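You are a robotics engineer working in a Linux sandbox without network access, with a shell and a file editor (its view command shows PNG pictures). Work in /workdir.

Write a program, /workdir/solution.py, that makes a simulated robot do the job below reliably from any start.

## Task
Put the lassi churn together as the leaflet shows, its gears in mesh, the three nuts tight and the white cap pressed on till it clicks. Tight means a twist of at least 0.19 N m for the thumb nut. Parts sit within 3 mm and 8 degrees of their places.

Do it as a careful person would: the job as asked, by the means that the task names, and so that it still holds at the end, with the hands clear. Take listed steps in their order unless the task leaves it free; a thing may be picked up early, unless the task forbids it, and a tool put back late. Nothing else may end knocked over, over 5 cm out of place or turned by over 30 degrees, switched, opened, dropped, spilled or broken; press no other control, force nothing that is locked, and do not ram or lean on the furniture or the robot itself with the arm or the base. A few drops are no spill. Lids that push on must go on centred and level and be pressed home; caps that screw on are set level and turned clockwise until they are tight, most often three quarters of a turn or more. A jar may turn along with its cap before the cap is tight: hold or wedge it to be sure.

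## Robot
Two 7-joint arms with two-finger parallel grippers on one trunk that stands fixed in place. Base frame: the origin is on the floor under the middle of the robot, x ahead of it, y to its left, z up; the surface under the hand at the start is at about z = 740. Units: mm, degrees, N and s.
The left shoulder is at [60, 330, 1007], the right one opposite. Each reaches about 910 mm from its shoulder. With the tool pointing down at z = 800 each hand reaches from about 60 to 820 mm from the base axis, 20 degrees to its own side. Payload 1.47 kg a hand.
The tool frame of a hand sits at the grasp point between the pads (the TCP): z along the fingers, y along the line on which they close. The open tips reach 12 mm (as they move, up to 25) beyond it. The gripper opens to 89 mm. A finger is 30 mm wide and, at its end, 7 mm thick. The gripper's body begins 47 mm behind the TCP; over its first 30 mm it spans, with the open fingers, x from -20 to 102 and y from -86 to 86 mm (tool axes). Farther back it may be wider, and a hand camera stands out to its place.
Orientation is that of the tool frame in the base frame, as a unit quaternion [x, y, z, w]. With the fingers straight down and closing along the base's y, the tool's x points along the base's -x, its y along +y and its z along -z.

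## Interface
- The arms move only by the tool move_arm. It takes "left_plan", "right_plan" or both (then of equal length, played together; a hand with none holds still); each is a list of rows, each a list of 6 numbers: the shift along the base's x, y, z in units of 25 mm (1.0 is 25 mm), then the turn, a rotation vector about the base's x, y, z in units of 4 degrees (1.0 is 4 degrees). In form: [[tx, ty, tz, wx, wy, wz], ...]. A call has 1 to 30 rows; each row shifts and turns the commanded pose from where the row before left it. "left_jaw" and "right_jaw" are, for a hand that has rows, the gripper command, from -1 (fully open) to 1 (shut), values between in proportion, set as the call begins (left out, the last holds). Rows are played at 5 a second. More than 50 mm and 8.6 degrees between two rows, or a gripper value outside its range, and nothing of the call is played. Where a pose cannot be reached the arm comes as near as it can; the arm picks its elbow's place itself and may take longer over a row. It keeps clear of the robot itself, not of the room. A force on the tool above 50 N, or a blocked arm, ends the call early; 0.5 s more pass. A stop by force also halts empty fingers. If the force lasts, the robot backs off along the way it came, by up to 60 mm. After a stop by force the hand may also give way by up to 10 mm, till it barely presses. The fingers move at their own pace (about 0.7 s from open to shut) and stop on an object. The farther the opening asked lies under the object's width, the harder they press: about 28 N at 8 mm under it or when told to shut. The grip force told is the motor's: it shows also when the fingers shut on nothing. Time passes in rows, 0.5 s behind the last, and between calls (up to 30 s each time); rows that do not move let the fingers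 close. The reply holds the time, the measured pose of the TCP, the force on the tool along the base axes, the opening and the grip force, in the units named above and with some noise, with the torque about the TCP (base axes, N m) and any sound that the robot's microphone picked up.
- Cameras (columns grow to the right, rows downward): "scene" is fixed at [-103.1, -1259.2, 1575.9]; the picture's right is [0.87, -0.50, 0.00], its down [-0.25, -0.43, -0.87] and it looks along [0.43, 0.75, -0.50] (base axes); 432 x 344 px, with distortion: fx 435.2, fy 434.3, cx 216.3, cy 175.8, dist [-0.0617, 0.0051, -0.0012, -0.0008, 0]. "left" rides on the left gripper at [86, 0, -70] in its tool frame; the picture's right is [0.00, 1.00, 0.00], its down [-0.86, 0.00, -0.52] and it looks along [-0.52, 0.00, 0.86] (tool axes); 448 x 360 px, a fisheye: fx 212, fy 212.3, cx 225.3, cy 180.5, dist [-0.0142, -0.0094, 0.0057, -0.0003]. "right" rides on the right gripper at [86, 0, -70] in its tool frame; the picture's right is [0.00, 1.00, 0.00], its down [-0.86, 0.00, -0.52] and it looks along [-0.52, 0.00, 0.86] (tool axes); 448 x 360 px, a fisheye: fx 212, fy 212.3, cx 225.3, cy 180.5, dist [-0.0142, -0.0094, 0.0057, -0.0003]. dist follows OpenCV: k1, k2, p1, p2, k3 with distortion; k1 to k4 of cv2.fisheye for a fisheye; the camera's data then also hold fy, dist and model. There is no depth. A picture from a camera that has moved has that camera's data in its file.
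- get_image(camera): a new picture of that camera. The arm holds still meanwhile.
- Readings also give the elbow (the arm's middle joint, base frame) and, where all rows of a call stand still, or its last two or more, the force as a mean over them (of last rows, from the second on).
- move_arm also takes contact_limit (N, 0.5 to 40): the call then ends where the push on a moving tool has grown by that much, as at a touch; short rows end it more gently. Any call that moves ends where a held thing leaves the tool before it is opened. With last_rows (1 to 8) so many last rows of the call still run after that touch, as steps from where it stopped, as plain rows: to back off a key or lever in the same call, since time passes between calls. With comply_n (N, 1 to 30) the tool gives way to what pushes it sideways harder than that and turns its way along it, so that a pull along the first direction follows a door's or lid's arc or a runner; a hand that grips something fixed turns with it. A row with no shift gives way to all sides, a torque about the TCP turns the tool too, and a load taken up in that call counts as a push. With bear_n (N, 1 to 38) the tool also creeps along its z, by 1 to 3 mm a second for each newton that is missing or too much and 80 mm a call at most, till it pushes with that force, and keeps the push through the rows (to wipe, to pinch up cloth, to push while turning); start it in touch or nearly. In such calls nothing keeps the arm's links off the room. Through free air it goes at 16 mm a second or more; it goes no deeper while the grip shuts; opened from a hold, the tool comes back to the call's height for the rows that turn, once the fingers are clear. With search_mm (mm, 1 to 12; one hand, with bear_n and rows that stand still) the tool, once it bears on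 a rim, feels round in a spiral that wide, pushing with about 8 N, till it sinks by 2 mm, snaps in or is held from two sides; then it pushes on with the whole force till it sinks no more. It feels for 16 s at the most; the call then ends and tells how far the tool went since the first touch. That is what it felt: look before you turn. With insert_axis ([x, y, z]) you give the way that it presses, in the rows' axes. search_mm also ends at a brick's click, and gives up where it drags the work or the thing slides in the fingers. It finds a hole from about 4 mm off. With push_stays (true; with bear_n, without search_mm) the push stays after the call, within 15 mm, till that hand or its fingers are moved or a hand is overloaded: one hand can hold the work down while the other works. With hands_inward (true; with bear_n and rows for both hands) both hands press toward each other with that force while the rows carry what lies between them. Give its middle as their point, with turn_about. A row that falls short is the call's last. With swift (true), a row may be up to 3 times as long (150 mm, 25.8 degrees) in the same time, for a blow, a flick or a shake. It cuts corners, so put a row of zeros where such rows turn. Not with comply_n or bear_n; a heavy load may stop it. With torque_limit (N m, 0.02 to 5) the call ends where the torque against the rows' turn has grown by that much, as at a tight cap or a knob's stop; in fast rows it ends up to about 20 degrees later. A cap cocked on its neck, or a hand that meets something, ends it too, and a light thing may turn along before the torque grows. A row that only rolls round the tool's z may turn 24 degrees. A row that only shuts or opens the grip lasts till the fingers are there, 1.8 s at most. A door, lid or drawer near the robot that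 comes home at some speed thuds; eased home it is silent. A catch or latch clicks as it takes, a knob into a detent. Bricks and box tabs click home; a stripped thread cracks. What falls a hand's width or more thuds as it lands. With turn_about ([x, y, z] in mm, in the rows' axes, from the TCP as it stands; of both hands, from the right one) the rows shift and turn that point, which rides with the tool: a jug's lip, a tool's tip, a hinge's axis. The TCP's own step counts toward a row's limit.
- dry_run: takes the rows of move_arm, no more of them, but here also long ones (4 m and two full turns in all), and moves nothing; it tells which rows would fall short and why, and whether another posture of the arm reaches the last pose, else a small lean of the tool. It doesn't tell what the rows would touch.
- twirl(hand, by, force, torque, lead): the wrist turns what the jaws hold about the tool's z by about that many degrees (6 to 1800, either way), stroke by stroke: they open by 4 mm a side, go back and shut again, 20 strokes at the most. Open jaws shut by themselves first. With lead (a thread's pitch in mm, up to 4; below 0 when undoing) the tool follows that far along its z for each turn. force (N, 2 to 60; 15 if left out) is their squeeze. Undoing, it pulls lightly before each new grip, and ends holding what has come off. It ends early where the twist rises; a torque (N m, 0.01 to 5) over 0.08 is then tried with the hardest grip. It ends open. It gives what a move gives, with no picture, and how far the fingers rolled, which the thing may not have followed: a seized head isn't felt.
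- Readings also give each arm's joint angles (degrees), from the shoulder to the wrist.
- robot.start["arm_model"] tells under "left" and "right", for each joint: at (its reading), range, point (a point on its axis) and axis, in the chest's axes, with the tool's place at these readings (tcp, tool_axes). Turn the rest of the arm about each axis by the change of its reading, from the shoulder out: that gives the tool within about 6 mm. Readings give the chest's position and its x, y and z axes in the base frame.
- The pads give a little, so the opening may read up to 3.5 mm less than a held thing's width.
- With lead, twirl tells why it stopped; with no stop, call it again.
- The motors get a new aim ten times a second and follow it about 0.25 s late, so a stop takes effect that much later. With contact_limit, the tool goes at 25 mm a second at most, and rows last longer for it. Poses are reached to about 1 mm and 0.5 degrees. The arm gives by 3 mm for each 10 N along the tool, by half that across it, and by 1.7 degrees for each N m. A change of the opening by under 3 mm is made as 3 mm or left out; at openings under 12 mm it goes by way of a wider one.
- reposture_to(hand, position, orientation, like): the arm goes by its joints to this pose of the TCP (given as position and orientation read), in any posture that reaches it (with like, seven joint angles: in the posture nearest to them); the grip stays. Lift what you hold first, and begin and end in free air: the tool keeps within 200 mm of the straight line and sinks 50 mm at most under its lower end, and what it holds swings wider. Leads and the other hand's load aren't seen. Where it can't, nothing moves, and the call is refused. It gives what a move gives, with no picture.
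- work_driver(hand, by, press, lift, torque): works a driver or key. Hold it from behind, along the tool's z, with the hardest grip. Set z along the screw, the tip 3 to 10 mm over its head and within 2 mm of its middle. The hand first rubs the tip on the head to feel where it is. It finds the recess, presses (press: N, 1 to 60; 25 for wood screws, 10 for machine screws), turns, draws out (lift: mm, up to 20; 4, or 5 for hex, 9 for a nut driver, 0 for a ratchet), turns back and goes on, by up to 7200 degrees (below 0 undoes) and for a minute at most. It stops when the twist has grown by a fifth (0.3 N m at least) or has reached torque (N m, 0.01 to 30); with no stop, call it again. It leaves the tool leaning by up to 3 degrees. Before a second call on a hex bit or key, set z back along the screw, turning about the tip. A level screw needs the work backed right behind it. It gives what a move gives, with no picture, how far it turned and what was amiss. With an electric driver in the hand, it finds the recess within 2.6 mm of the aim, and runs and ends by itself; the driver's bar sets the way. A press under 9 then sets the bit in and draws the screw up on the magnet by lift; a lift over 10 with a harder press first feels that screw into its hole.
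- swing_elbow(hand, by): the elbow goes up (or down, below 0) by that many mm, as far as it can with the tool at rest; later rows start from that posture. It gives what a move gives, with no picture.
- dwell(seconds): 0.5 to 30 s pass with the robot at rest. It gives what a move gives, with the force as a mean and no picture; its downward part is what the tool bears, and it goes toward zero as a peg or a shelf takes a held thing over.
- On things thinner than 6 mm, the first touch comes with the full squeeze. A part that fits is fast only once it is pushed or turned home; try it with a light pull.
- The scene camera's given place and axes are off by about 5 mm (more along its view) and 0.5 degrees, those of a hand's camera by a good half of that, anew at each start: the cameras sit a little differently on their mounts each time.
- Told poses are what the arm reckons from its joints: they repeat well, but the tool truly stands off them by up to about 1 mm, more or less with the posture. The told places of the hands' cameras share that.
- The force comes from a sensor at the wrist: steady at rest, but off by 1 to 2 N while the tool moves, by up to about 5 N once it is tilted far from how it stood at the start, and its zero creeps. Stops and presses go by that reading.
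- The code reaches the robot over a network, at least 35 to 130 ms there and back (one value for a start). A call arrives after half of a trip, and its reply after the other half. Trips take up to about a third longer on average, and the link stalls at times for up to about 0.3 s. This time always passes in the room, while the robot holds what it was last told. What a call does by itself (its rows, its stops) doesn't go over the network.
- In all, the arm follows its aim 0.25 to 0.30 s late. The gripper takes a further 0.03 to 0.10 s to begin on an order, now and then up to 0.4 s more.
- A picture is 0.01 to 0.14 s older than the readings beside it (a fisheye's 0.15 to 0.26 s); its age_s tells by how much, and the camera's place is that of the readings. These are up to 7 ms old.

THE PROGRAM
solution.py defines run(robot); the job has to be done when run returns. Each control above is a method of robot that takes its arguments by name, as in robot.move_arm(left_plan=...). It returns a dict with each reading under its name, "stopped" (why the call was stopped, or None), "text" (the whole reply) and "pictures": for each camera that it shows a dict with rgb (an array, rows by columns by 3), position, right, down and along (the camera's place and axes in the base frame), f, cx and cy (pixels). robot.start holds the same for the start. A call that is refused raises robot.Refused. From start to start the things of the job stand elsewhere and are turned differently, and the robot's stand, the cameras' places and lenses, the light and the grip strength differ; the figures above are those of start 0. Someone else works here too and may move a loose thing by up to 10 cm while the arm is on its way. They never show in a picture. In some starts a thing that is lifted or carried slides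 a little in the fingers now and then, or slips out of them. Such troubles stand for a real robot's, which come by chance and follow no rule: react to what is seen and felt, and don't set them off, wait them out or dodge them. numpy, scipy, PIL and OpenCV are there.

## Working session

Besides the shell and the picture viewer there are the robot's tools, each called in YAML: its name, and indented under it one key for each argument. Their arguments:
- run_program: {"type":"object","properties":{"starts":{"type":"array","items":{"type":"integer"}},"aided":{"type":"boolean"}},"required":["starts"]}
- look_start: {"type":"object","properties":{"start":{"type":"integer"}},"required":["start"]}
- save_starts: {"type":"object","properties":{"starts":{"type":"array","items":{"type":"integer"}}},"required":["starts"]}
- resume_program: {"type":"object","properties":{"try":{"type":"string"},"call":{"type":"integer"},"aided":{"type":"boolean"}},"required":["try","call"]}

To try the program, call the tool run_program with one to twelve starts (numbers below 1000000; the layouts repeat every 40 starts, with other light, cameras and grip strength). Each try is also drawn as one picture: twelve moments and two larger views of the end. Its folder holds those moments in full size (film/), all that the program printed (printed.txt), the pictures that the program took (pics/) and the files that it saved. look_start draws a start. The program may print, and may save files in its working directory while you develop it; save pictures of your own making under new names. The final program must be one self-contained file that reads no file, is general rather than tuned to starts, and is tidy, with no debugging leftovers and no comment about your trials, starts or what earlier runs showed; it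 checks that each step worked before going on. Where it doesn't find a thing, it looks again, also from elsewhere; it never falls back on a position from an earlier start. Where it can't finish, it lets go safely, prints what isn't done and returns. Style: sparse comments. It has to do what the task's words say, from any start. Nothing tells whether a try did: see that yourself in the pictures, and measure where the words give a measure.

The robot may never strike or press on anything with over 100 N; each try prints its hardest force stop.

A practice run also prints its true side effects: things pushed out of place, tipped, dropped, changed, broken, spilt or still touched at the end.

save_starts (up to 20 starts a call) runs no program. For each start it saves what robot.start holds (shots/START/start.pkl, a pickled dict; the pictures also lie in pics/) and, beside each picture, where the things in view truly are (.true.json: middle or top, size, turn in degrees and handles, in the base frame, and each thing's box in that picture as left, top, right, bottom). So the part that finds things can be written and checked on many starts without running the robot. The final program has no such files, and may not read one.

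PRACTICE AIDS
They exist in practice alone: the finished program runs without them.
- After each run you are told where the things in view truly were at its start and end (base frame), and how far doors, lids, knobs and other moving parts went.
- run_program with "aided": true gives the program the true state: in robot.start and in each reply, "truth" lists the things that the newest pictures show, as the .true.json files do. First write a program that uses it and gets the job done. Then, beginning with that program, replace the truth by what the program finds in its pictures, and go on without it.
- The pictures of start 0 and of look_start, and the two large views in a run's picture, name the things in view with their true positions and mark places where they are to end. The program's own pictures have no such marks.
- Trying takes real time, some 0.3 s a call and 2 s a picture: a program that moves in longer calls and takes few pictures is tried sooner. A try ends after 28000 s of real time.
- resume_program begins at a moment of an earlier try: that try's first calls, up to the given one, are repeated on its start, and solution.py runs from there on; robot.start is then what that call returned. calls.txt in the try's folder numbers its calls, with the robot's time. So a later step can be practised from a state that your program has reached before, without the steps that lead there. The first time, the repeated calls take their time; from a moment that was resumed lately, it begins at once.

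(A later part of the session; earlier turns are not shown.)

```bash
cd /workdir && wc -l src/*.py exp/*.py && cat build.sh
```

```text
   105 src/a_geom.py
   135 src/b_shape.py
    25 src/base0.py
    50 src/base1.py
    65 src/c_parts.py
   285 src/d_view.py
   235 src/e_find.py
   213 src/f_bench.py
   144 src/g_arm.py
   204 src/h_grip.py
   513 src/j_job.py
    33 exp/common.py
    15 exp/e1.py
    10 exp/e10.py
    11 exp/e2.py
    19 exp/e3.py
    27 exp/e4.py
    10 exp/e5.py
    21 exp/e6.py
    24 exp/e7.py
    11 exp/e8.py
    33 exp/e9.py
    78 exp/trace.py
    11 exp/watch.py
  2277 total
#!/bin/bash
# build.sh [extra files...]
cd /workdir; cat src/[a-y]_*.py "$@" > solution.py; python3 -m py_compile solution.py
```

```bash
cd /workdir && cat src/j_job.py
```

```text
# ---------------------------------------------------------------- looking, carrying and handling

class Worker:
    """Finds, takes and puts down parts, with one arm at a time."""

    def __init__(self, robot):
        self.robot = robot
        self.arms = self.left, self.right = Arm(robot, 'left'), Arm(robot, 'right')
        self.bench = None

    def begin(self):
        for arm in sorted(self.arms, key=lambda arm: abs(arm.pose[1, 3])):
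            arm.swing(arm.rest)
        views = [self.sweep(arm) for arm in self.arms]
        for own in views:
            calibrate(own)
            learn_colours(own)
        self.bench = Bench(sum(views, []))

    def sweep(self, arm):
        """Views of one half of the table."""
        views, outside = [], np.sign(arm.shoulder[1])
        self.park(*self.arms)
        for x, y in (450, 470), (650, 470), (650, 250), (450, 250), (450, 30), (630, 30):
            goal = shift(x, y * outside + 50, 960 + 50 * bool(arm.held)) @ pointing(-90 * outside)
            arm.move(goal, pace=45, opening=None if arm.held else 89)
            views.append(arm.look())
        arm.move(arm.rest, pace=45)
        return views

    def survey(self):
        self.bench.take_stock([view for arm in self.arms for view in self.sweep(arm)])

    def park(self, *arms):
        for arm in arms:
            if np.linalg.norm(between(arm.aim, arm.rest)) > 10:
                self.carry(arm, arm.rest)

    def travel(self, arm, goal, opening=None):
        self.park(*[other for other in self.arms if other is not arm])
        self.carry(arm, goal, opening)

    def carry(self, arm, goal, opening=None):
        far = apart(arm.aim[:3, 3], goal[:3, 3]) > 170
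        route = plan_route(Room(self.bench), arm, goal, max(arm.opening, opening or 0), 900 if far else TABLE)
        width = arm.opening
        stopped = arm.move(*route, pace=42)
        if not stopped and (far or abs(arm.joints - arm.posture(route[-1], roll_room=1)).max() > 20):
            stopped = arm.swing(route[-1])
        if not stopped and (opening is not None or np.linalg.norm(between(arm.aim, goal)) > 0.1):
            stopped = arm.move(goal, pace=20, opening=opening, rest=3 * (opening is not None))
        if arm.held and arm.opening < width - 3:
            self.lose(arm)
        if stopped or np.linalg.norm(between(arm.pose, goal)) > 6:
            raise Mishap(f'the {arm.side} arm was held up on its way')

    def lose(self, arm):
        kind, arm.held = arm.held.kind, None
        raise Mishap(f'the {kind} slipped out of the fingers')

    def look_at(self, arm, bases, points, others=()):
        """Two views of some points from different sides, taken near one of the tool poses `bases`."""
        room, opening = Room(self.bench), arm.opening if arm.held else 89
        steps = np.array(list(itertools.product((-120, -60, -30, 0, 30, 60), (-120, -75, -45, 0, 45, 75, 120), (0, 30, 65, 110))))
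        tools = np.array([shift(*step) @ base for base in bases for step in apply(turn(z=heading_of(base)), steps)])
        costs = np.add.outer([0.001 * np.linalg.norm(between(arm.aim, base)[3:]) + 1 + base[2, 2] for base in bases],
                             np.linalg.norm(steps * [0.003, 0.002, 0.004], axis=1)).ravel()
        usable = arm.may_reach(tools)
        usable[usable] = room.hand_gap(tools[usable], opening, 16, arm.held) > 14.5
        trials = []
        for k in itertools.islice((k for k in np.argsort(costs) if usable[k] and arm.reaches(tools[k])), 150):
            sight = arm.sight.moved(tools[k], opening, arm.held)
            line = sight.pose[:3, 3] - points.mean(axis=0)
            trials.append((tools[k], 1.5 * sight.shows(points, others, 3).mean() - costs[k] - 0.001 * np.linalg.norm(line), unit(line)))
        if not trials:
            raise Mishap(f'the {arm.side} arm has no view of {points.mean(axis=0).round()}')
        first, _, line = best_of(trials)
        second, _ = best_of((tool, merit + min(np.linalg.norm(other - line), 0.55)) for tool, merit, other in trials)
        views = []
        for tool in sorted((first, second), key=lambda tool: apart(tool[:3, 3], arm.aim[:3, 3])):
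            self.travel(arm, tool, None if arm.opening > opening - 2 else opening)
            views.append(arm.look())
        return views

    def nearest_arms(self, point):
        return sorted(self.arms, key=lambda arm: max(apart(arm.shoulder, point), 560) - 40 * (apart(arm.aim[:3, 3], point) < 150)
                      + 0.1 * apart(arm.shoulder, point))

    def inspect(self, part):
        """Looks closely at a loose part and brings the bench up to date."""
        bench, middle = self.bench, part.middle
        bases = [shift(*middle[:2], max(middle[2] + 55, 830)) @ pointing(heading, pitch) @ shift(-15)
                 for heading in range(0, 360, 45) for pitch in (0, -25)]
        around = np.r_[middle + polar(ANY_WAY, part.shape.girth + 12), apply(part.pose, part.shape.bulk[:24])]
        views = self.look_at(self.nearest_arms(middle)[0], bases, around, bench.built[:1] + bench.fitted('deck'))
        bench.measure(part, views)

    def locate(self, kind):
        for _ in range(2):
            for _ in range(5):
                candidates = self.bench.candidates(kind)
                if not candidates:
                    break
                self.inspect(candidates[0])
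                if candidates[0] in self.bench.loose and candidates[0].kind == kind:
                    return candidates[0]
            self.survey()
        raise Mishap(f'the {kind} is not to be seen')

    def take(self, arm, part, grip):
        tool = part.pose @ grip.hold
        back = way_in(tool)
        self.travel(arm, shift(*26 * back) @ tool, grip.opening)
        view = arm.look()
        pose, score = refit(part, [view], (3, 3, 0.1, 0.1, 0.1, 2), self.bench.boards[:part.kind == 'shaft'])
        if score < 0.2 or part.kind in PATCH and overlap(part.kind, pose, view) < 0.4:
            raise Mishap(f'the {part.kind} is no longer where it was')
        part.pose, tool = pose, pose @ grip.hold
        arm.move(shift(*20 * back) @ tool)
        if self.lower(arm, tool, pace=5) > 2.5:
            arm.move(shift(*26 * back) @ tool)
            raise Mishap(f'the fingers do not get round the {part.kind}')
        arm.set_fingers(0)
        if not -4.5 < arm.opening - grip.width < 3:
            arm.set_fingers(grip.opening)
            arm.move(shift(*26 * back) @ tool)
            raise Mishap(f'the fingers missed the {part.kind}')
        hold = inverse(arm.pose) @ tool
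        arm.held, arm.grip = Part(part.kind, shift(hold[0, 3], 0, hold[2, 3]) @ inverse(grip.hold)), grip

    def pick_up(self, arm, part, grip):
        self.take(arm, part, grip)
        self.bench.loose.remove(part)
        arm.origin, width = part.pose, arm.opening
        arm.rise(28, pace=7)
        if arm.opening < width - 3:
            self.lose(arm)

    def lower(self, arm, tool, pace=2.0):
        """Goes toward a pose till the hand touches something; tells how far above it the hand stays."""
        for _ in range(3):
            before = arm.pose[2, 3]
            if not arm.move(tool, pace=pace, contact_limit=3) or min(before - arm.pose[2, 3], arm.pose[2, 3] - tool[2, 3] - 1) < 1.5:
                break
        return arm.pose[2, 3] - tool[2, 3]

    def let_go(self, arm, spare=9):
        part = Part(arm.held.kind, arm.pose @ arm.held.pose)
        arm.held = None
        arm.set_fingers(arm.grip.width + spare)
        arm.move(shift(*24 * way_in(arm.aim)) @ arm.aim, pace=8)
        return part

    def set_down(self, arm, goal):
        tool = goal @ arm.grip.hold
        self.travel(arm, shift(z=24) @ tool)
        self.lower(arm, tool, pace=3)
        self.bench.loose.insert(0, self.let_go(arm, 20))

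    def move_aside(self, part, shoulders=(), shun=None):
        """Stands a part on a roomy spot within reach of these shoulders; tells whether a way to do so was found."""
        room = Room(self.bench, [part])
        poses = [part.pose]
        if part.kind in REVERSIBLE and tilt_of(part.pose) > 60:
            poses.append(reversed_pose(part.kind, part.pose))
        for arm in self.nearest_arms(part.middle):
            spots = self.bench.free_spots(part, [arm.shoulder, *shoulders], shun)
            for pose in poses:
                part.pose = pose
                for grip in itertools.islice(grips(part, room, arm, False), 60):
                    goal = plan_setting_down(part, room, arm, grip, spots)
                    if goal is not None:
                        self.pick_up(arm, part, grip)
                        self.set_down(arm, goal)
                        return True
        return False

    def unload(self):
        """Puts down whatever the hands hold, on a free spot or else where it came from."""
        for arm in self.arms:
            if arm.held:
                part = Part(arm.held.kind, arm.pose @ arm.held.pose)
                spots = self.bench.free_spots(part, [arm.shoulder]) * (part.kind != 'shaft')
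                goal = plan_setting_down(part, Room(self.bench), arm, arm.grip, spots)
                self.set_down(arm, arm.origin if goal is None else goal)


# ---------------------------------------------------------------- the assembly

STEPS = ['shaft', 'star', 'sleeve', 'star', 'deck', 'small gear', 'middle gear', 'large gear',
         'spacer', 'spacer', 'spacer', 'cover', 'nut', 'nut', 'nut', 'crank', 'cap']
# How far above its seat a part meets the peg or hole that it goes on.
ENTRY = {'shaft': 20, 'deck': 18, 'small gear': 14, 'middle gear': 13, 'large gear': 13, 'spacer': 32, 'cover': 35,
         'nut': 12, 'crank': 19, 'cap': 7}
SHAFT_LENGTH, THREAD, PITCH = 98.0, 7.5, 1.25
TIGHT = 0.21
REACH = 688.0


def meshing(gear, kind, place):
    """The pose at a place in which a gear of this kind meshes with another."""
    way = bearing(place - gear.pose[:3, 3])
    return shift(*place) @ turn(z=way + 180 + (180 + (way - yaw_of(gear.pose)) * TEETH[gear.kind]) / TEETH[kind])


class Assembler(Worker):
    def work(self):
        self.begin()
        pot = self.bench.pot
        pot.pose = min((pot.pose, pot.pose @ turn(z=180)),
                       key=lambda pose: max(self.strain(pose), REACH - 15) + 0.05 * abs(wrap(yaw_of(pose) + 90)))
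        for kind in STEPS:
            self.see_through(kind)

    def see_through(self, kind):
        wanted = self.bench.wanted(kind)
        for _ in range(10):
            try:
                self.unload()
                if self.strain(self.bench.pot.pose) > REACH + 6:
                    self.draw_pot()
                else:
                    self.install(kind)
            except (Mishap, self.robot.Refused) as trouble:
                print(f'{kind}: {trouble}')
            if self.bench.wanted(kind) < wanted:
                return
        raise Mishap(f'the {kind} could not be fitted')

    def strain(self, pot):
        """How far the arms have to reach, at the most, with the pot in this pose."""
        right = [apart(self.right.shoulder, point) for point in apply(pot, STUDS)]
        left = [apart(self.left.shoulder, point) for point in apply(pot, [SPOUT, LARGE_PIN])]
        return max(right + left)

    def draw_pot(self):
        """Slides the pot along the table till every seat is within reach."""
        bench, pot = self.bench, self.bench.pot
        steps = lifted(np.mgrid[-240:61:10, -200:201:10].reshape(2, -1).T, 0)

        def in_the_way(step):
            track = pot.pose[:3, 3] + np.linspace(0.2, 1, 5)[:, None] * step
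            return [part for part in bench.loose if min(apart(part.middle, point) for point in track) < 92 + part.shape.girth]

        def trouble(step):
            rim = pot.pose[:3, 3] + polar(ANY_WAY, 87) + np.linspace(0.25, 1, 4)[:, None, None] * step
            return (np.linalg.norm(step) + 8 * max(self.strain(shift(*step) @ pot.pose) - REACH + 8, 0) + 70 * len(in_the_way(step))
                    + 60 * (bench.ground(rim) > TABLE).sum() + 1e4 * (rim[..., 0].min() < bench.front + 20))

        step = min(steps, key=trouble)
        track = pot.pose[:2, 3] + np.linspace(0, 1, 6)[:, None, None, None] * step[:2]
        for part in in_the_way(step):
            self.inspect(part)
            if part in bench.loose and part.kind != 'shaft':
                self.move_aside(part, shun=lambda places: np.linalg.norm(places - track, axis=-1).min(axis=0) < 150)
        handle = (bench.fitted('deck') or [pot])[0]
        room = Room(bench, [handle])
        for arm in self.nearest_arms(pot.middle):
            self.watch_churn(arm)
            for grip in grips(handle, room, arm, True):
                tool = handle.pose @ grip.hold
                leading = unit((tool - pot.pose)[:2, 3]) @ unit(step[:2]) > 0.7 or handle is not pot
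                if leading and arm.reaches(*[shift(*share * step + lift * UP) @ tool for share, lift in ((0.5, 0), (1, 0), (1, 25))]):
                    self.take(arm, handle, grip)
                    start = arm.pose
                    arm.move(shift(*step) @ arm.aim, pace=5, contact_limit=25)
                    bench.shift_churn(shift(*(arm.pose - start)[:2, 3]))
                    self.let_go(arm, 20)
                    self.watch_churn(arm)
                    return
        raise Mishap('the pot cannot be drawn nearer')

    def watch_churn(self, arm):
        middle = apply(self.bench.pot.pose, RIM * UP)
        bases = [shift(*middle + 85 * UP) @ pointing(heading) @ shift(-30) for heading in range(0, 360, 45)]
        if not self.bench.measure_churn(self.look_at(arm, bases, middle + polar(ANY_WAY, 90))):
            self.survey()
            raise Mishap('the pot has been moved')

    def seats(self, kind):
        """The poses in which the next part of this kind may sit."""
        bench = self.bench
        count, pot = len(bench.fitted(kind)), bench.pot.pose
        if kind == 'shaft':
            return [pot @ shift(z=5.7) @ turn(z=yaw) for yaw in QUARTERS]
        if kind == 'deck':
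            return [pot @ shift(z=RIM + 4)]
        shaft = level(bench.fitted('shaft')[0].pose)
        if kind in ('star', 'sleeve'):
            seat = shaft @ shift(z=24.3 + 14 * len(bench.fitted('star')) + 16 * len(bench.fitted('sleeve')))
            return [seat @ turn(z=yaw) for yaw in (QUARTERS if kind == 'star' else ANY_WAY)]
        deck = bench.fitted('deck')[0].pose
        if kind == 'small gear':
            return [deck @ turn(z=yaw_of(shaft) - yaw_of(deck) + yaw) for yaw in QUARTERS]
        if kind in TEETH:
            seat = meshing(bench.built[-1], kind, apply(deck, MIDDLE_PIN if kind == 'middle gear' else LARGE_PIN))
            seats = [seat @ turn(z=yaw) for yaw in np.arange(0, 360, 360 / TEETH[kind])]
            return [seat for seat in seats if kind == 'middle gear' or abs(wrap(yaw_of(seat) - yaw_of(deck), 90)) <= 10]
        if kind in ('spacer', 'nut'):
            return [deck @ shift(*STUDS[count] + 20 * (kind == 'nut') * UP) @ turn(z=yaw) for yaw in ANY_WAY]
        if kind == 'cover':
            return [deck @ shift(*LARGE_PIN + 16 * UP)]
        gear = shift(*apply(deck, LARGE_PIN)) @ turn(z=yaw_of(bench.fitted('large gear')[0].pose))
        if kind == 'crank':
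            seats = [gear @ shift(z=32) @ turn(z=yaw) for yaw in QUARTERS]
            return sorted(seats, key=lambda seat: abs(wrap(yaw_of(seat) - yaw_of(deck) + 90)))
        return [gear @ shift(z=44.5) @ turn(z=yaw) for yaw in ANY_WAY]

    def entry(self, kind):
        return ENTRY.get(kind) or self.bench.fitted('shaft')[0].pose[2, 3] + SHAFT_LENGTH - self.seats(kind)[0][2, 3]

    def install(self, kind):
        """Fits the next part of this kind, or first makes it easier to take."""
        part = self.locate(kind)
        seats, room = self.seats(kind), Room(self.bench, [part])
        for choice in [seats[:1], seats] if kind == 'crank' else [seats]:
            for arm in self.nearest_arms(part.middle):
                plan = plan_fitting(part, room, arm, choice, self.entry(kind), 4 if kind in REVERSIBLE else 0)
                if plan:
                    self.pick_up(arm, part, plan[0])
                    self.fit_held(arm, plan[1])
                    return
        fitter = min(self.arms, key=lambda arm: apart(arm.shoulder, part.middle) + 1e3 * (apart(arm.shoulder, seats[0][:3, 3]) > REACH + 10))
        if self.move_aside(part, [fitter.shoulder]):
            return
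        for other in sorted(self.bench.loose, key=lambda other: apart(other.middle, part.middle) - other.shape.girth):
            if other is not part and other.kind != 'shaft' and apart(other.middle, part.middle) < 100 + other.shape.girth:
                self.inspect(other)
                if other not in self.bench.loose or self.move_aside(other, shun=lambda p: np.linalg.norm(p - part.middle[:2], axis=2) < 120):
                    return
        raise Mishap(f'there is no way to take the {kind}')

    def fit_held(self, arm, seat):
        kind = arm.held.kind
        for _ in range(3):
            seat = self.line_up(arm, seat)
            if self.insert(arm, seat):
                break
            arm.rise((shift(z=self.entry(kind) + 8) @ seat @ inverse(arm.held.pose) - arm.aim)[2, 3], pace=5)
        else:
            raise Mishap(f'the {kind} does not go on')
        if kind == 'nut':
            self.tighten(arm, seat)
        elif kind == 'cap':
            self.press_home(arm, seat)
        else:
            seat = shift(*seat[:3, 3]) @ turn(z=yaw_of(self.let_go(arm).pose))
        self.confirm(arm, Part(kind, seat))

    def line_up(self, arm, seat):
        """Measures the churn and the held part with the same camera, and brings the part over its seat."""
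        bench, held = self.bench, arm.held
        entry = self.entry(held.kind)
        for _ in range(3):
            seat = min(self.seats(held.kind), key=lambda other: abs(wrap(yaw_of(other) - yaw_of(seat))))
            points = apply(seat, np.r_[polar(ANY_WAY[::2], 7) + entry * UP, polar(ANY_WAY[::2], 14) + (entry - 12) * UP])
            points = np.r_[points, apply(bench.pot.pose, polar(ANY_WAY[::3], 85) + RIM * UP)]
            views = self.look_at(arm, [shift(z=entry + 16) @ seat @ inverse(held.pose)], points)
            if bench.measure_churn(views):
                break
            self.survey()
        else:
            raise Mishap('the churn is not to be seen')
        self.measure_held(arm, views)
        seat = min(self.seats(held.kind), key=lambda other: abs(wrap(yaw_of(other) - yaw_of(seat))))
        self.travel(arm, shift(*self.mouth(held.kind) + (entry + 8) * UP) @ seat @ inverse(held.pose))
        return seat

    def measure_held(self, arm, views):
        held = arm.held
        in_hand = [view.moved(np.eye(4), view.opening) for view in views]
        tilt = 2 if held.shape.radius > 45 else 0.1
        pose, score = refit(held, in_hand, (2, 2, 0.1, 0.1, tilt, 2 if held.kind in PERIOD else 0.1))
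        if score < 0.2 or np.linalg.norm((pose @ arm.grip.hold - held.pose @ arm.grip.hold)[:3, 3]) > 4:
            raise Mishap(f'the {held.kind} has slid in the fingers')
        held.pose = pose

    def mouth(self, kind):
        """How far the free top of the shaft leans aside, for the parts that go over it."""
        if kind not in ('star', 'sleeve', 'deck'):
            return np.zeros(3)
        return self.bench.fitted('shaft')[0].pose[:3, 2] * [SHAFT_LENGTH, SHAFT_LENGTH, 0]

    def insert(self, arm, seat):
        """Lowers the held part onto its seat, feeling for the way where it is held up; tells whether it got there."""
        kind = arm.held.kind
        entry, rest = self.entry(kind), {'nut': THREAD, 'cap': 2}.get(kind, 0)

        def lower_to(height, pace=2.0):
            tool = shift(z=seat[2, 3] + height - 1.5 - (arm.aim @ arm.held.pose)[2, 3]) @ arm.aim
            return self.lower(arm, tool, pace) - 1.5

        def try_steps(steps, height):
            start = arm.aim @ arm.held.pose
            for x, y, yaw in steps:
                arm.rise(3)
                arm.move(nudged(start, [x, y, 3, 0, 0, yaw]) @ inverse(arm.held.pose))
                if lower_to(height) < 3:
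                    return True
            return False

        if kind in ('star', 'sleeve', 'deck'):
            ring = [(*polar(way, radius)[:2], 0) for radius in (1.7, 3.2) for way in np.arange(0, 360, 100 / radius)]
            turns = [(0, 0, yaw) for yaw in (6, -6, 13, -13)] * (kind == 'star')
            if lower_to(entry - 5.5) > 2 and not try_steps(turns[:2] + ring + turns[2:], entry - 6.5):
                return False
            arm.move(shift(*(seat - arm.aim @ arm.held.pose)[:2, 3]) @ arm.aim, pace=1, contact_limit=3)
            if kind != 'deck':
                return lower_to(0, pace=4) < 7
        left = lower_to(rest)
        for _ in range(3):
            if left < 2.5:
                return True
            if kind == 'crank' and 7 < left < 13:
                return try_steps([(0, 0, sense * yaw) for yaw in range(7, 45, 7) for sense in (1, -1)], rest)
            arm.play(np.zeros((3, 6)), bear_n=4, search_mm=3.5)
            before, left = left, lower_to(rest)
            if kind in TEETH and left > max(before - 2, 2.5):
                step = 7 if kind == 'small gear' else 60 / TEETH[kind]
                return try_steps([(0, 0, sense * k * step) for k in (1, 2, 3) for sense in (1, -1)], rest)
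        return left < 2.5

    def tighten(self, arm, seat):
        """Runs the nut down its stud, stroke by stroke, till it bears the twist that is asked for."""
        width, turned = arm.grip.width, 0.0
        height = arm.aim[2, 3]
        arm.held = None
        try:
            for _ in range(14):
                arm.set_fingers(width + 12)
                arm.roll(arm.roll_room()[0])
                sunk = min(turned / 360 * PITCH, THREAD)
                arm.move(shift(*arm.aim[:2, 3], height - sunk) @ pointing(heading_of(arm.aim)))
                arm.set_fingers(0)
                if abs(arm.opening - width) > 3:
                    raise Mishap('the nut has come off its stud')
                before = arm.joints[6]
                resisted = arm.roll(arm.roll_room()[1], torque_limit=0.12)
                turned += abs(arm.joints[6] - before)
                if resisted and self.prove_tight(arm, width):
                    return
            raise Mishap('the nut does not get tight')
        finally:
            arm.set_fingers(width + 12)
            arm.rise(24, pace=8)

    def prove_tight(self, arm, width):
        arm.set_fingers(width + 12)
        arm.roll(arm.roll_room()[0])
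        arm.set_fingers(0)
        if arm.roll(90, spin=4, torque_limit=TIGHT):
            # A stop by torque lets the wrist spring back, so the pads slip forward once more.
            arm.roll(120, spin=12)
            return True
        arm.read(self.robot.twirl(hand=arm.side, by=120, force=60, torque=TIGHT + 0.07, lead=PITCH))
        arm.aim = arm.pose
        return bool(arm.stopped)

    def press_home(self, arm, seat):
        """Presses the cap till it clicks, first as it is held, then with the shut fingers."""
        def clicked():
            return any(sound in arm.text for sound in ('snap', 'click'))

        arm.play(np.zeros((6, 6)), bear_n=18)
        done = clicked()
        cap = self.let_go(arm)
        for force in 28, 38:
            if done:
                return
            arm.set_fingers(0)
            top = shift(*cap.pose[:2, 3], seat[2, 3] + cap.shape.high[2] - 1 + tip_reach(0)) @ pointing(heading_of(arm.aim))
            arm.move(shift(z=10) @ top)
            self.lower(arm, top)
            arm.play(np.zeros((10, 6)), bear_n=force)
            done = clicked()
            arm.rise(20, pace=8)

    def confirm(self, arm, part):
        """Checks in a picture that the part sits where it should."""
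        bench = self.bench
        others = bench.built[:1] if part.kind in ('shaft', 'star', 'sleeve') else bench.built[-4:]
        slack = (2, 2, 0.1, 0.1, 0.1, 3) if part.kind != 'shaft' else (1, 1, 0.1, 2, 2, 1)
        views = [arm.look()]
        for _ in range(2):
            pose, score = refit(part, views, slack, others)
            coloured = part.kind not in PATCH or part.kind in WHITE or max(overlap(part.kind, pose, view) for view in views) > 0.35
            if score > 0.22 and coloured and apart(pose[:3, 3], part.pose[:3, 3]) < 4:
                if part.kind in TEETH or part.kind == 'deck':
                    part.pose = level(pose)
                bench.built.append(part)
                return
            views = self.look_at(arm, [shift(z=20) @ arm.aim], apply(part.pose, part.shape.bulk[:40]), bench.built[:1])
        raise Mishap(f'the {part.kind} is not on its seat')

    def finish(self):
        for action in self.unload, lambda: self.park(*self.arms):
            try:
                action()
            except (Mishap, self.robot.Refused) as trouble:
                print(trouble)


def run(robot):
    assembler = Assembler(robot)
    try:
        assembler.work()
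        print('The churn is put together.')
    except (Mishap, robot.Refused) as trouble:
        done = len(assembler.bench.built) - 1 if assembler.bench else 0
        print(f'Stopped: {trouble}. Not fitted: {", ".join(STEPS[done:])}.')
    if assembler.bench:
        assembler.finish()
```

```bash
cd /workdir && cat src/a_geom.py src/b_shape.py src/c_parts.py
```

```text
"""Assembles the lassi churn: shaft, whisk, deck, gears, spacers, cover, nuts, crank and cap.

Poses are 4 x 4 matrices in the base frame; lengths are in mm and angles in degrees.
"""
import copy
import functools
import itertools

import cv2
import numpy as np
from scipy import ndimage
from scipy.spatial import ConvexHull
from scipy.spatial.transform import Rotation

UP = np.array([0.0, 0.0, 1.0])


# ---------------------------------------------------------------- geometry

def unit(v):
    return v / (np.linalg.norm(v, axis=-1, keepdims=True) + 1e-12)


def wrap(angle, period=360.0):
    return (angle + period / 2) % period - period / 2


def polar(angle, radius=1.0):
    a = np.radians(angle)
    return np.stack([radius * np.cos(a), radius * np.sin(a), 0 * a * radius], axis=-1)


def bearing(v):
    return np.degrees(np.arctan2(v[1], v[0]))


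def shift(x=0.0, y=0.0, z=0.0):
    pose = np.eye(4)
    pose[:3, 3] = x, y, z
    return pose


def turn(x=0.0, y=0.0, z=0.0):
    pose = np.eye(4)
    pose[:3, :3] = cv2.Rodrigues(np.radians([x, y, z]))[0]
    return pose


def inverse(pose):
    back = np.eye(4)
    back[:3, :3] = pose[:3, :3].T
    back[:3, 3] = -pose[:3, 3] @ pose[:3, :3]
    return back


def apply(pose, points):
    return np.asarray(points, float) @ pose[:3, :3].T + pose[:3, 3]


def apply_each(poses, points):
    return points @ poses[..., :3, :3].swapaxes(-1, -2) + poses[..., None, :3, 3]


def nudged(pose, step):
    """The pose shifted by step[:3] and turned about its own origin by step[3:]."""
    new = turn(*step[3:]) @ pose
    new[:3, 3] = pose[:3, 3] + step[:3]
    return new


def between(start, end):
    """The step that nudges start into end."""
    spin = Rotation.from_matrix(end[:3, :3] @ start[:3, :3].T).as_rotvec(degrees=True)
    return np.r_[end[:3, 3] - start[:3, 3], spin]


def yaw_of(pose):
    return np.degrees(np.arctan2(pose[1, 0] - pose[0, 1], pose[0, 0] + pose[1, 1]))


def tilt_of(pose):
    return np.degrees(np.arccos(np.clip(pose[2, 2], -1, 1)))


def level(pose):
    return shift(*pose[:3, 3]) @ turn(z=yaw_of(pose))


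def apart(a, b):
    """Level distance between two points."""
    return float(np.hypot(a[0] - b[0], a[1] - b[1]))


def box_span(origin, rays, low, high):
    """Ray parameters at which rays enter and leave a box."""
    rays = np.where(abs(rays) < 1e-9, 1e-9, rays)
    a, b = (low - origin) / rays, (high - origin) / rays
    return np.minimum(a, b).max(axis=-1), np.maximum(a, b).min(axis=-1)


def box_distance(points, low, high):
    over = np.maximum(low - points, points - high)
    return np.linalg.norm(np.maximum(over, 0), axis=-1) + np.minimum(over.max(axis=-1), 0)


# ---------------------------------------------------------------- solid models

class Prism:
    """A counter-clockwise outline drawn out from height z0 to z1."""

    def __init__(self, outline, z0, z1, bevel=0.0, plain=True):
        self.outline = np.array(outline, float)[:, :2]
        self.z0, self.z1, self.bevel = z0, z1, bevel
        self.plain = plain  # has the part's own colour
        self.circle = None

    def rim(self, pitch):
        """Evenly spaced points on the outline, and its direction at them."""
        sides = np.roll(self.outline, -1, axis=0) - self.outline
        ends = np.r_[0, np.cumsum(np.linalg.norm(sides, axis=1))]
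        count = max(16, int(ends[-1] / pitch))
        along = (np.arange(count) + 0.5) * ends[-1] / count
        k = np.searchsorted(ends, along) - 1
        return self.outline[k] + unit(sides[k]) * (along - ends[k])[:, None], unit(sides[k])

    def corners(self):
        sides = unit(np.roll(self.outline, -1, axis=0) - self.outline)
        return self.outline[(sides * np.roll(sides, 1, axis=0)).sum(axis=1) < 0.7]


def disc(radius, z0, z1, at=(0, 0), **more):
    prism = Prism(polar(np.linspace(0, 360, int(32 + radius), endpoint=False), radius)[:, :2] + at[:2], z0, z1, **more)
    prism.circle = np.array(at[:2], float), radius
    return prism


def block(length, width, z0, z1, at=(0, 0), **more):
    return Prism(np.array([[1, 1], [-1, 1], [-1, -1], [1, -1]]) * [length / 2, width / 2] + at[:2], z0, z1, **more)


def plate(circles, z0, z1, **more):
    points = np.vstack([polar(np.arange(0, 360, 4.0), r)[:, :2] + at[:2] for at, r in circles])
    return Prism(cv2.convexHull(points.astype(np.float32))[:, 0], z0, z1, **more)


def lifted(points, z):
    return np.c_[points, np.broadcast_to(z, len(points))]


class Shape:
    """Prisms with bores, kept as edge samples and as a map of the heights between which they are solid."""
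    SKIN = 0.3

    def __init__(self, solids, bores=(), pitch=1.3):
        self.solids, self.bores, self.pitch = solids, bores, pitch
        corners = np.vstack([lifted(s.outline, z) for s in solids for z in (s.z0, s.z1)])
        self.low, self.high = corners.min(axis=0) - 1, corners.max(axis=0) + 1
        self.middle = (self.low + self.high) / 2
        self.radius = np.linalg.norm(corners - self.middle, axis=1).max()
        self.girth = np.linalg.norm((corners - self.middle)[:, :2], axis=1).max()
        self.cell = 0.15 if self.radius < 60 else 0.3
        self._map_heights()
        self._sample_edges()
        self.cloud = np.vstack([lifted(s.rim(3.0)[0], z) for s in solids
                                for z in np.linspace(s.z0, s.z1, 2 + int((s.z1 - s.z0) / 6))])
        self.hull = self.cloud[ConvexHull(self.cloud).vertices]
        points = np.random.default_rng(0).uniform(self.low, self.high, (4000, 3))
        self.bulk = points[self.contains(points)][:300]

    def _footprint(self, prism, grow):
        size = np.ceil((self.high - self.low)[:2] / self.cell).astype(int) + 1
        mask = np.zeros(size[::-1], np.uint8)
        cv2.fillPoly(mask, [np.round((prism.outline - self.low[:2]) / self.cell * 16).astype(np.int32)], 1, shift=4)
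        kernel = cv2.getStructuringElement(cv2.MORPH_ELLIPSE, (2 * round(self.SKIN / self.cell) + 1,) * 2)
        return (cv2.dilate if grow else cv2.erode)(mask, kernel).T > 0

    def _map_heights(self):
        masks = [self._footprint(s, False) for s in self.solids]
        self.floor = np.min([np.where(m, s.z0, 1e3) for m, s in zip(masks, self.solids)], axis=0)
        self.roof = np.max([np.where(m, s.z1, -1e3) for m, s in zip(masks, self.solids)], axis=0)
        for bore in self.bores:
            mask = self._footprint(bore, True)
            from_above = mask & (self.roof <= bore.z1 + 0.01)
            self.roof[from_above] = np.minimum(self.roof[from_above], bore.z0)
            self.floor[mask & ~from_above] = bore.z1

    def contains(self, points):
        i = np.clip(((points[..., 0] - self.low[0]) / self.cell + 0.5).astype(int), 0, self.roof.shape[0] - 1)
        j = np.clip(((points[..., 1] - self.low[1]) / self.cell + 0.5).astype(int), 0, self.roof.shape[1] - 1)
        return (points[..., 2] < self.roof[i, j] - self.SKIN) & (points[..., 2] > self.floor[i, j] + self.SKIN)

    def _sample_edges(self):
        rows = []
        for prism, sense in [(s, 1) for s in self.solids] + [(b, -1) for b in self.bores]:
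            rim, along = prism.rim(self.pitch)
            out = sense * along[:, ::-1] * [1, -1]
            for z, up in (prism.z0, -1), (prism.z1, 1):
                around = [self.contains(lifted(rim + side * out, z + rise)) for side in (-0.7, 0.7) for rise in (-0.6, 0.6)]
                real = np.sum(around, axis=0) % 2 == 1
                points = lifted(rim - prism.bevel * out, z - up * prism.bevel)
                rows.append(lifted(np.c_[points, lifted(along, 0)], prism.plain)[real])
            for corner in prism.corners():
                rows.append(np.array([[*corner, z, 0, 0, 1, prism.plain] for z in self._heights(prism)]).reshape(-1, 7))
        self.fixed_edges = np.vstack(rows)

    def _heights(self, prism):
        return np.arange(prism.z0 + 1.2, prism.z1 - 1.0, self.pitch)

    def hit(self, eye, points, beyond=False):
        """Which of the sight lines to these points pass through the solid, before the point or also beyond it."""
        rays = unit(points - eye)
        near, far = box_span(eye, rays, self.low, self.high)
        near = np.maximum(near, 0)
        if not beyond:
            far = np.minimum(far, np.linalg.norm(points - eye, axis=1) - 1.0)
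        result = far > near
        if result.any():
            near, far, rays = near[result], far[result], rays[result]
            steps = np.linspace(0, 1, int(np.clip((far - near).max() / 0.8, 3, 110)))
            depth = near[:, None] + (far - near)[:, None] * steps
            result[result] = self.contains(eye + rays[:, None] * depth[..., None]).any(axis=1)
        return result

    def edges(self, eye):
        """Edge points seen from eye, their directions, and the side (+1, -1) on which the part ends there, else 0."""
        rows = [self.fixed_edges]
        for prism in self.solids:
            if prism.circle and apart(eye, prism.circle[0]) > 1.05 * prism.circle[1]:
                at, radius = prism.circle
                half = np.degrees(np.arccos(radius / apart(eye, at)))
                for side in polar(bearing(eye[:2] - at) + np.array([-half, half]), radius)[:, :2] + at:
                    rows.append(np.array([[*side, z, 0, 0, 1, prism.plain] for z in self._heights(prism)]).reshape(-1, 7))
        rows = np.vstack(rows)
        across = np.cross(unit(rows[:, :3] - eye), rows[:, 3:6])
        keep = (np.linalg.norm(across, axis=1) > 0.3) & ~self.hit(eye, rows[:, :3])
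        rows, across = rows[keep], 1.2 * unit(across[keep])
        left, right = (self.hit(eye, rows[:, :3] + s * across, True) for s in (-1, 1))
        return rows[:, :3], rows[:, 3:6], (left * 1.0 - right) * rows[:, 6]


# ---------------------------------------------------------------- the churn

def toothed(count, height):
    pitch_radius = 1.5 * count
    flank = [(pitch_radius - 3.85, 2.0), (pitch_radius - 0.4, 2.0), (pitch_radius + 2.6, 0.72)]
    tooth = np.array([(r, -w, 0) for r, w in flank] + [(r, w, 0) for r, w in flank[::-1]])
    return Prism(np.vstack([apply(turn(z=360 * k / count), tooth) for k in range(count)]), 0, height)


EARS = np.array([[95, 0, 0], [-95, 0, 0.0]])
STUDS = np.array([[-34, 30, 0], [60, 48, 0], [20, -52, 0.0]])
LARGE_PIN, MIDDLE_PIN, SPOUT = np.array([[51.3, 0, 0], [16.5, 28.8, 0], [-48, -28, 0.0]])
RIM = 86.0
HOLDER, KNOB = np.array([[115, 100, 1.0], [68, 0, 0]])
TEETH = {'small gear': 10, 'middle gear': 12, 'large gear': 18}
SHAPES = {
    'pot': Shape([disc(82, 0, RIM)] + [block(24, 24, 82, 86, 0.98 * at) for at in EARS]
                 + [disc(4, 86, 97, at, bevel=1) for at in EARS], [disc(78.3, 3, RIM)], pitch=2.0),
    'bearing': Shape([disc(10, 3, 24)], [disc(3.8, 3, 24)]),
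    'shaft': Shape([disc(3.5, 0, 20), disc(9, 20, 24), block(8, 8, 24, 98)]),
    'star': Shape([disc(12, 0, 14), block(58, 6.4, 1, 13), block(6.4, 58, 1, 13)], [block(8.8, 8.8, 0, 14)]),
    'sleeve': Shape([disc(11, 0, 16, bevel=0.4)], [disc(6, 0, 16, bevel=0.3)]),
    'deck': Shape([plate([((0, 0), 85)] + [(at, 11) for at in EARS], -5, 0), disc(15.2, 0, 14, SPOUT)]
                  + [disc(3.9, 0, 32, at, bevel=0.6, plain=False) for at in STUDS]
                  + [disc(3.9, 0, 13, at, bevel=0.8, plain=False) for at in (LARGE_PIN, MIDDLE_PIN)],
                  [disc(6, -5, 0), disc(11.9, -5, 14, SPOUT)] + [disc(4.3, -5, 0, at) for at in EARS], pitch=2.0),
    'small gear': Shape([toothed(10, 9), disc(9.5, 9, 14, bevel=0.2)], [block(8.6, 8.6, 0, 14)]),
    'middle gear': Shape([toothed(12, 9), disc(9.5, 9, 14, bevel=0.2)], [disc(4.3, 0, 14)]),
    'large gear': Shape([toothed(18, 9), disc(8, 9, 30), block(8, 8, 30, 42), disc(2.9, 42, 51, bevel=0.4)]),
    'spacer': Shape([disc(8, 0, 16, bevel=0.3)], [disc(4.4, 0, 16, bevel=0.2)]),
    'cover': Shape([plate([(at - LARGE_PIN, 14) for at in STUDS] + [((0, 0), 20)], 0, 4, plain=False), disc(14, 4, 16)],
                   [disc(4.4, 0, 4, at - LARGE_PIN, plain=False) for at in STUDS] + [disc(8.5, 0, 16)], pitch=1.6),
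    'nut': Shape([disc(12.1, 4, 14, bevel=0.2), disc(7.5, 0, 4)], [disc(3.7, 0, 14, bevel=0.4)]),
    'crank': Shape([disc(10.5, 0, 12), block(68, 13.5, 8, 12, KNOB / 2), disc(8.5, 8, 25, KNOB), disc(9.7, 25, 38.8, KNOB, bevel=1)],
                   [block(8.8, 8.8, 0, 12)]),
    'cap': Shape([disc(8.8, 0, 15.3, bevel=0.7)], [disc(3.2, 0, 10)]),
    'gear board': Shape([block(320, 290, -10, 0), disc(12, 0, 21, HOLDER), disc(5.5, 0, 8, (-45, -45))]
                        + [disc(3.5, 0, 7, at) for at in ((-45, 0), (-45, 50), (-45, 100), (-110, -100))], pitch=5),
    'deck board': Shape([block(330, 290, -10, 0), block(24, 12, 0, 8, (-95, -115))]
                        + [block(120, 10, 0, 8, (-90, y)) for y in (35, 105)], pitch=5),
}
PAINT = {'star': 'brown', 'sleeve': 'white cream steel', 'cap': 'white cream steel', 'small gear': 'orange', 'middle gear': 'green',
         'large gear': 'blue', 'spacer': 'black', 'nut': 'brass', 'crank': 'red', 'deck': 'cream white',
         'gear board': 'wood', 'deck board': 'wood'}
# The least turn about its axis that leaves a part looking the same; round parts have none.
PERIOD = {'pot': 180, 'shaft': 90, 'star': 90, 'deck': 360, 'small gear': 180, 'middle gear': 30, 'large gear': 180,
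          'cover': 360, 'crank': 360}
COUNT = {'star': 2, 'spacer': 3, 'nut': 3}
REVERSIBLE = 'star', 'sleeve', 'spacer'


class Part:
    def __init__(self, kind, pose, sure=True):
        self.become(kind, pose, sure)

    def become(self, kind, pose, sure=True):
        self.kind, self.pose = kind, pose
        self.shape, self.colour = SHAPES[kind], PAINT.get(kind)
        self.sure = sure  # the pose is measured, not guessed from a patch of colour

    @property
    def middle(self):
        return apply(self.pose, self.shape.middle)
```

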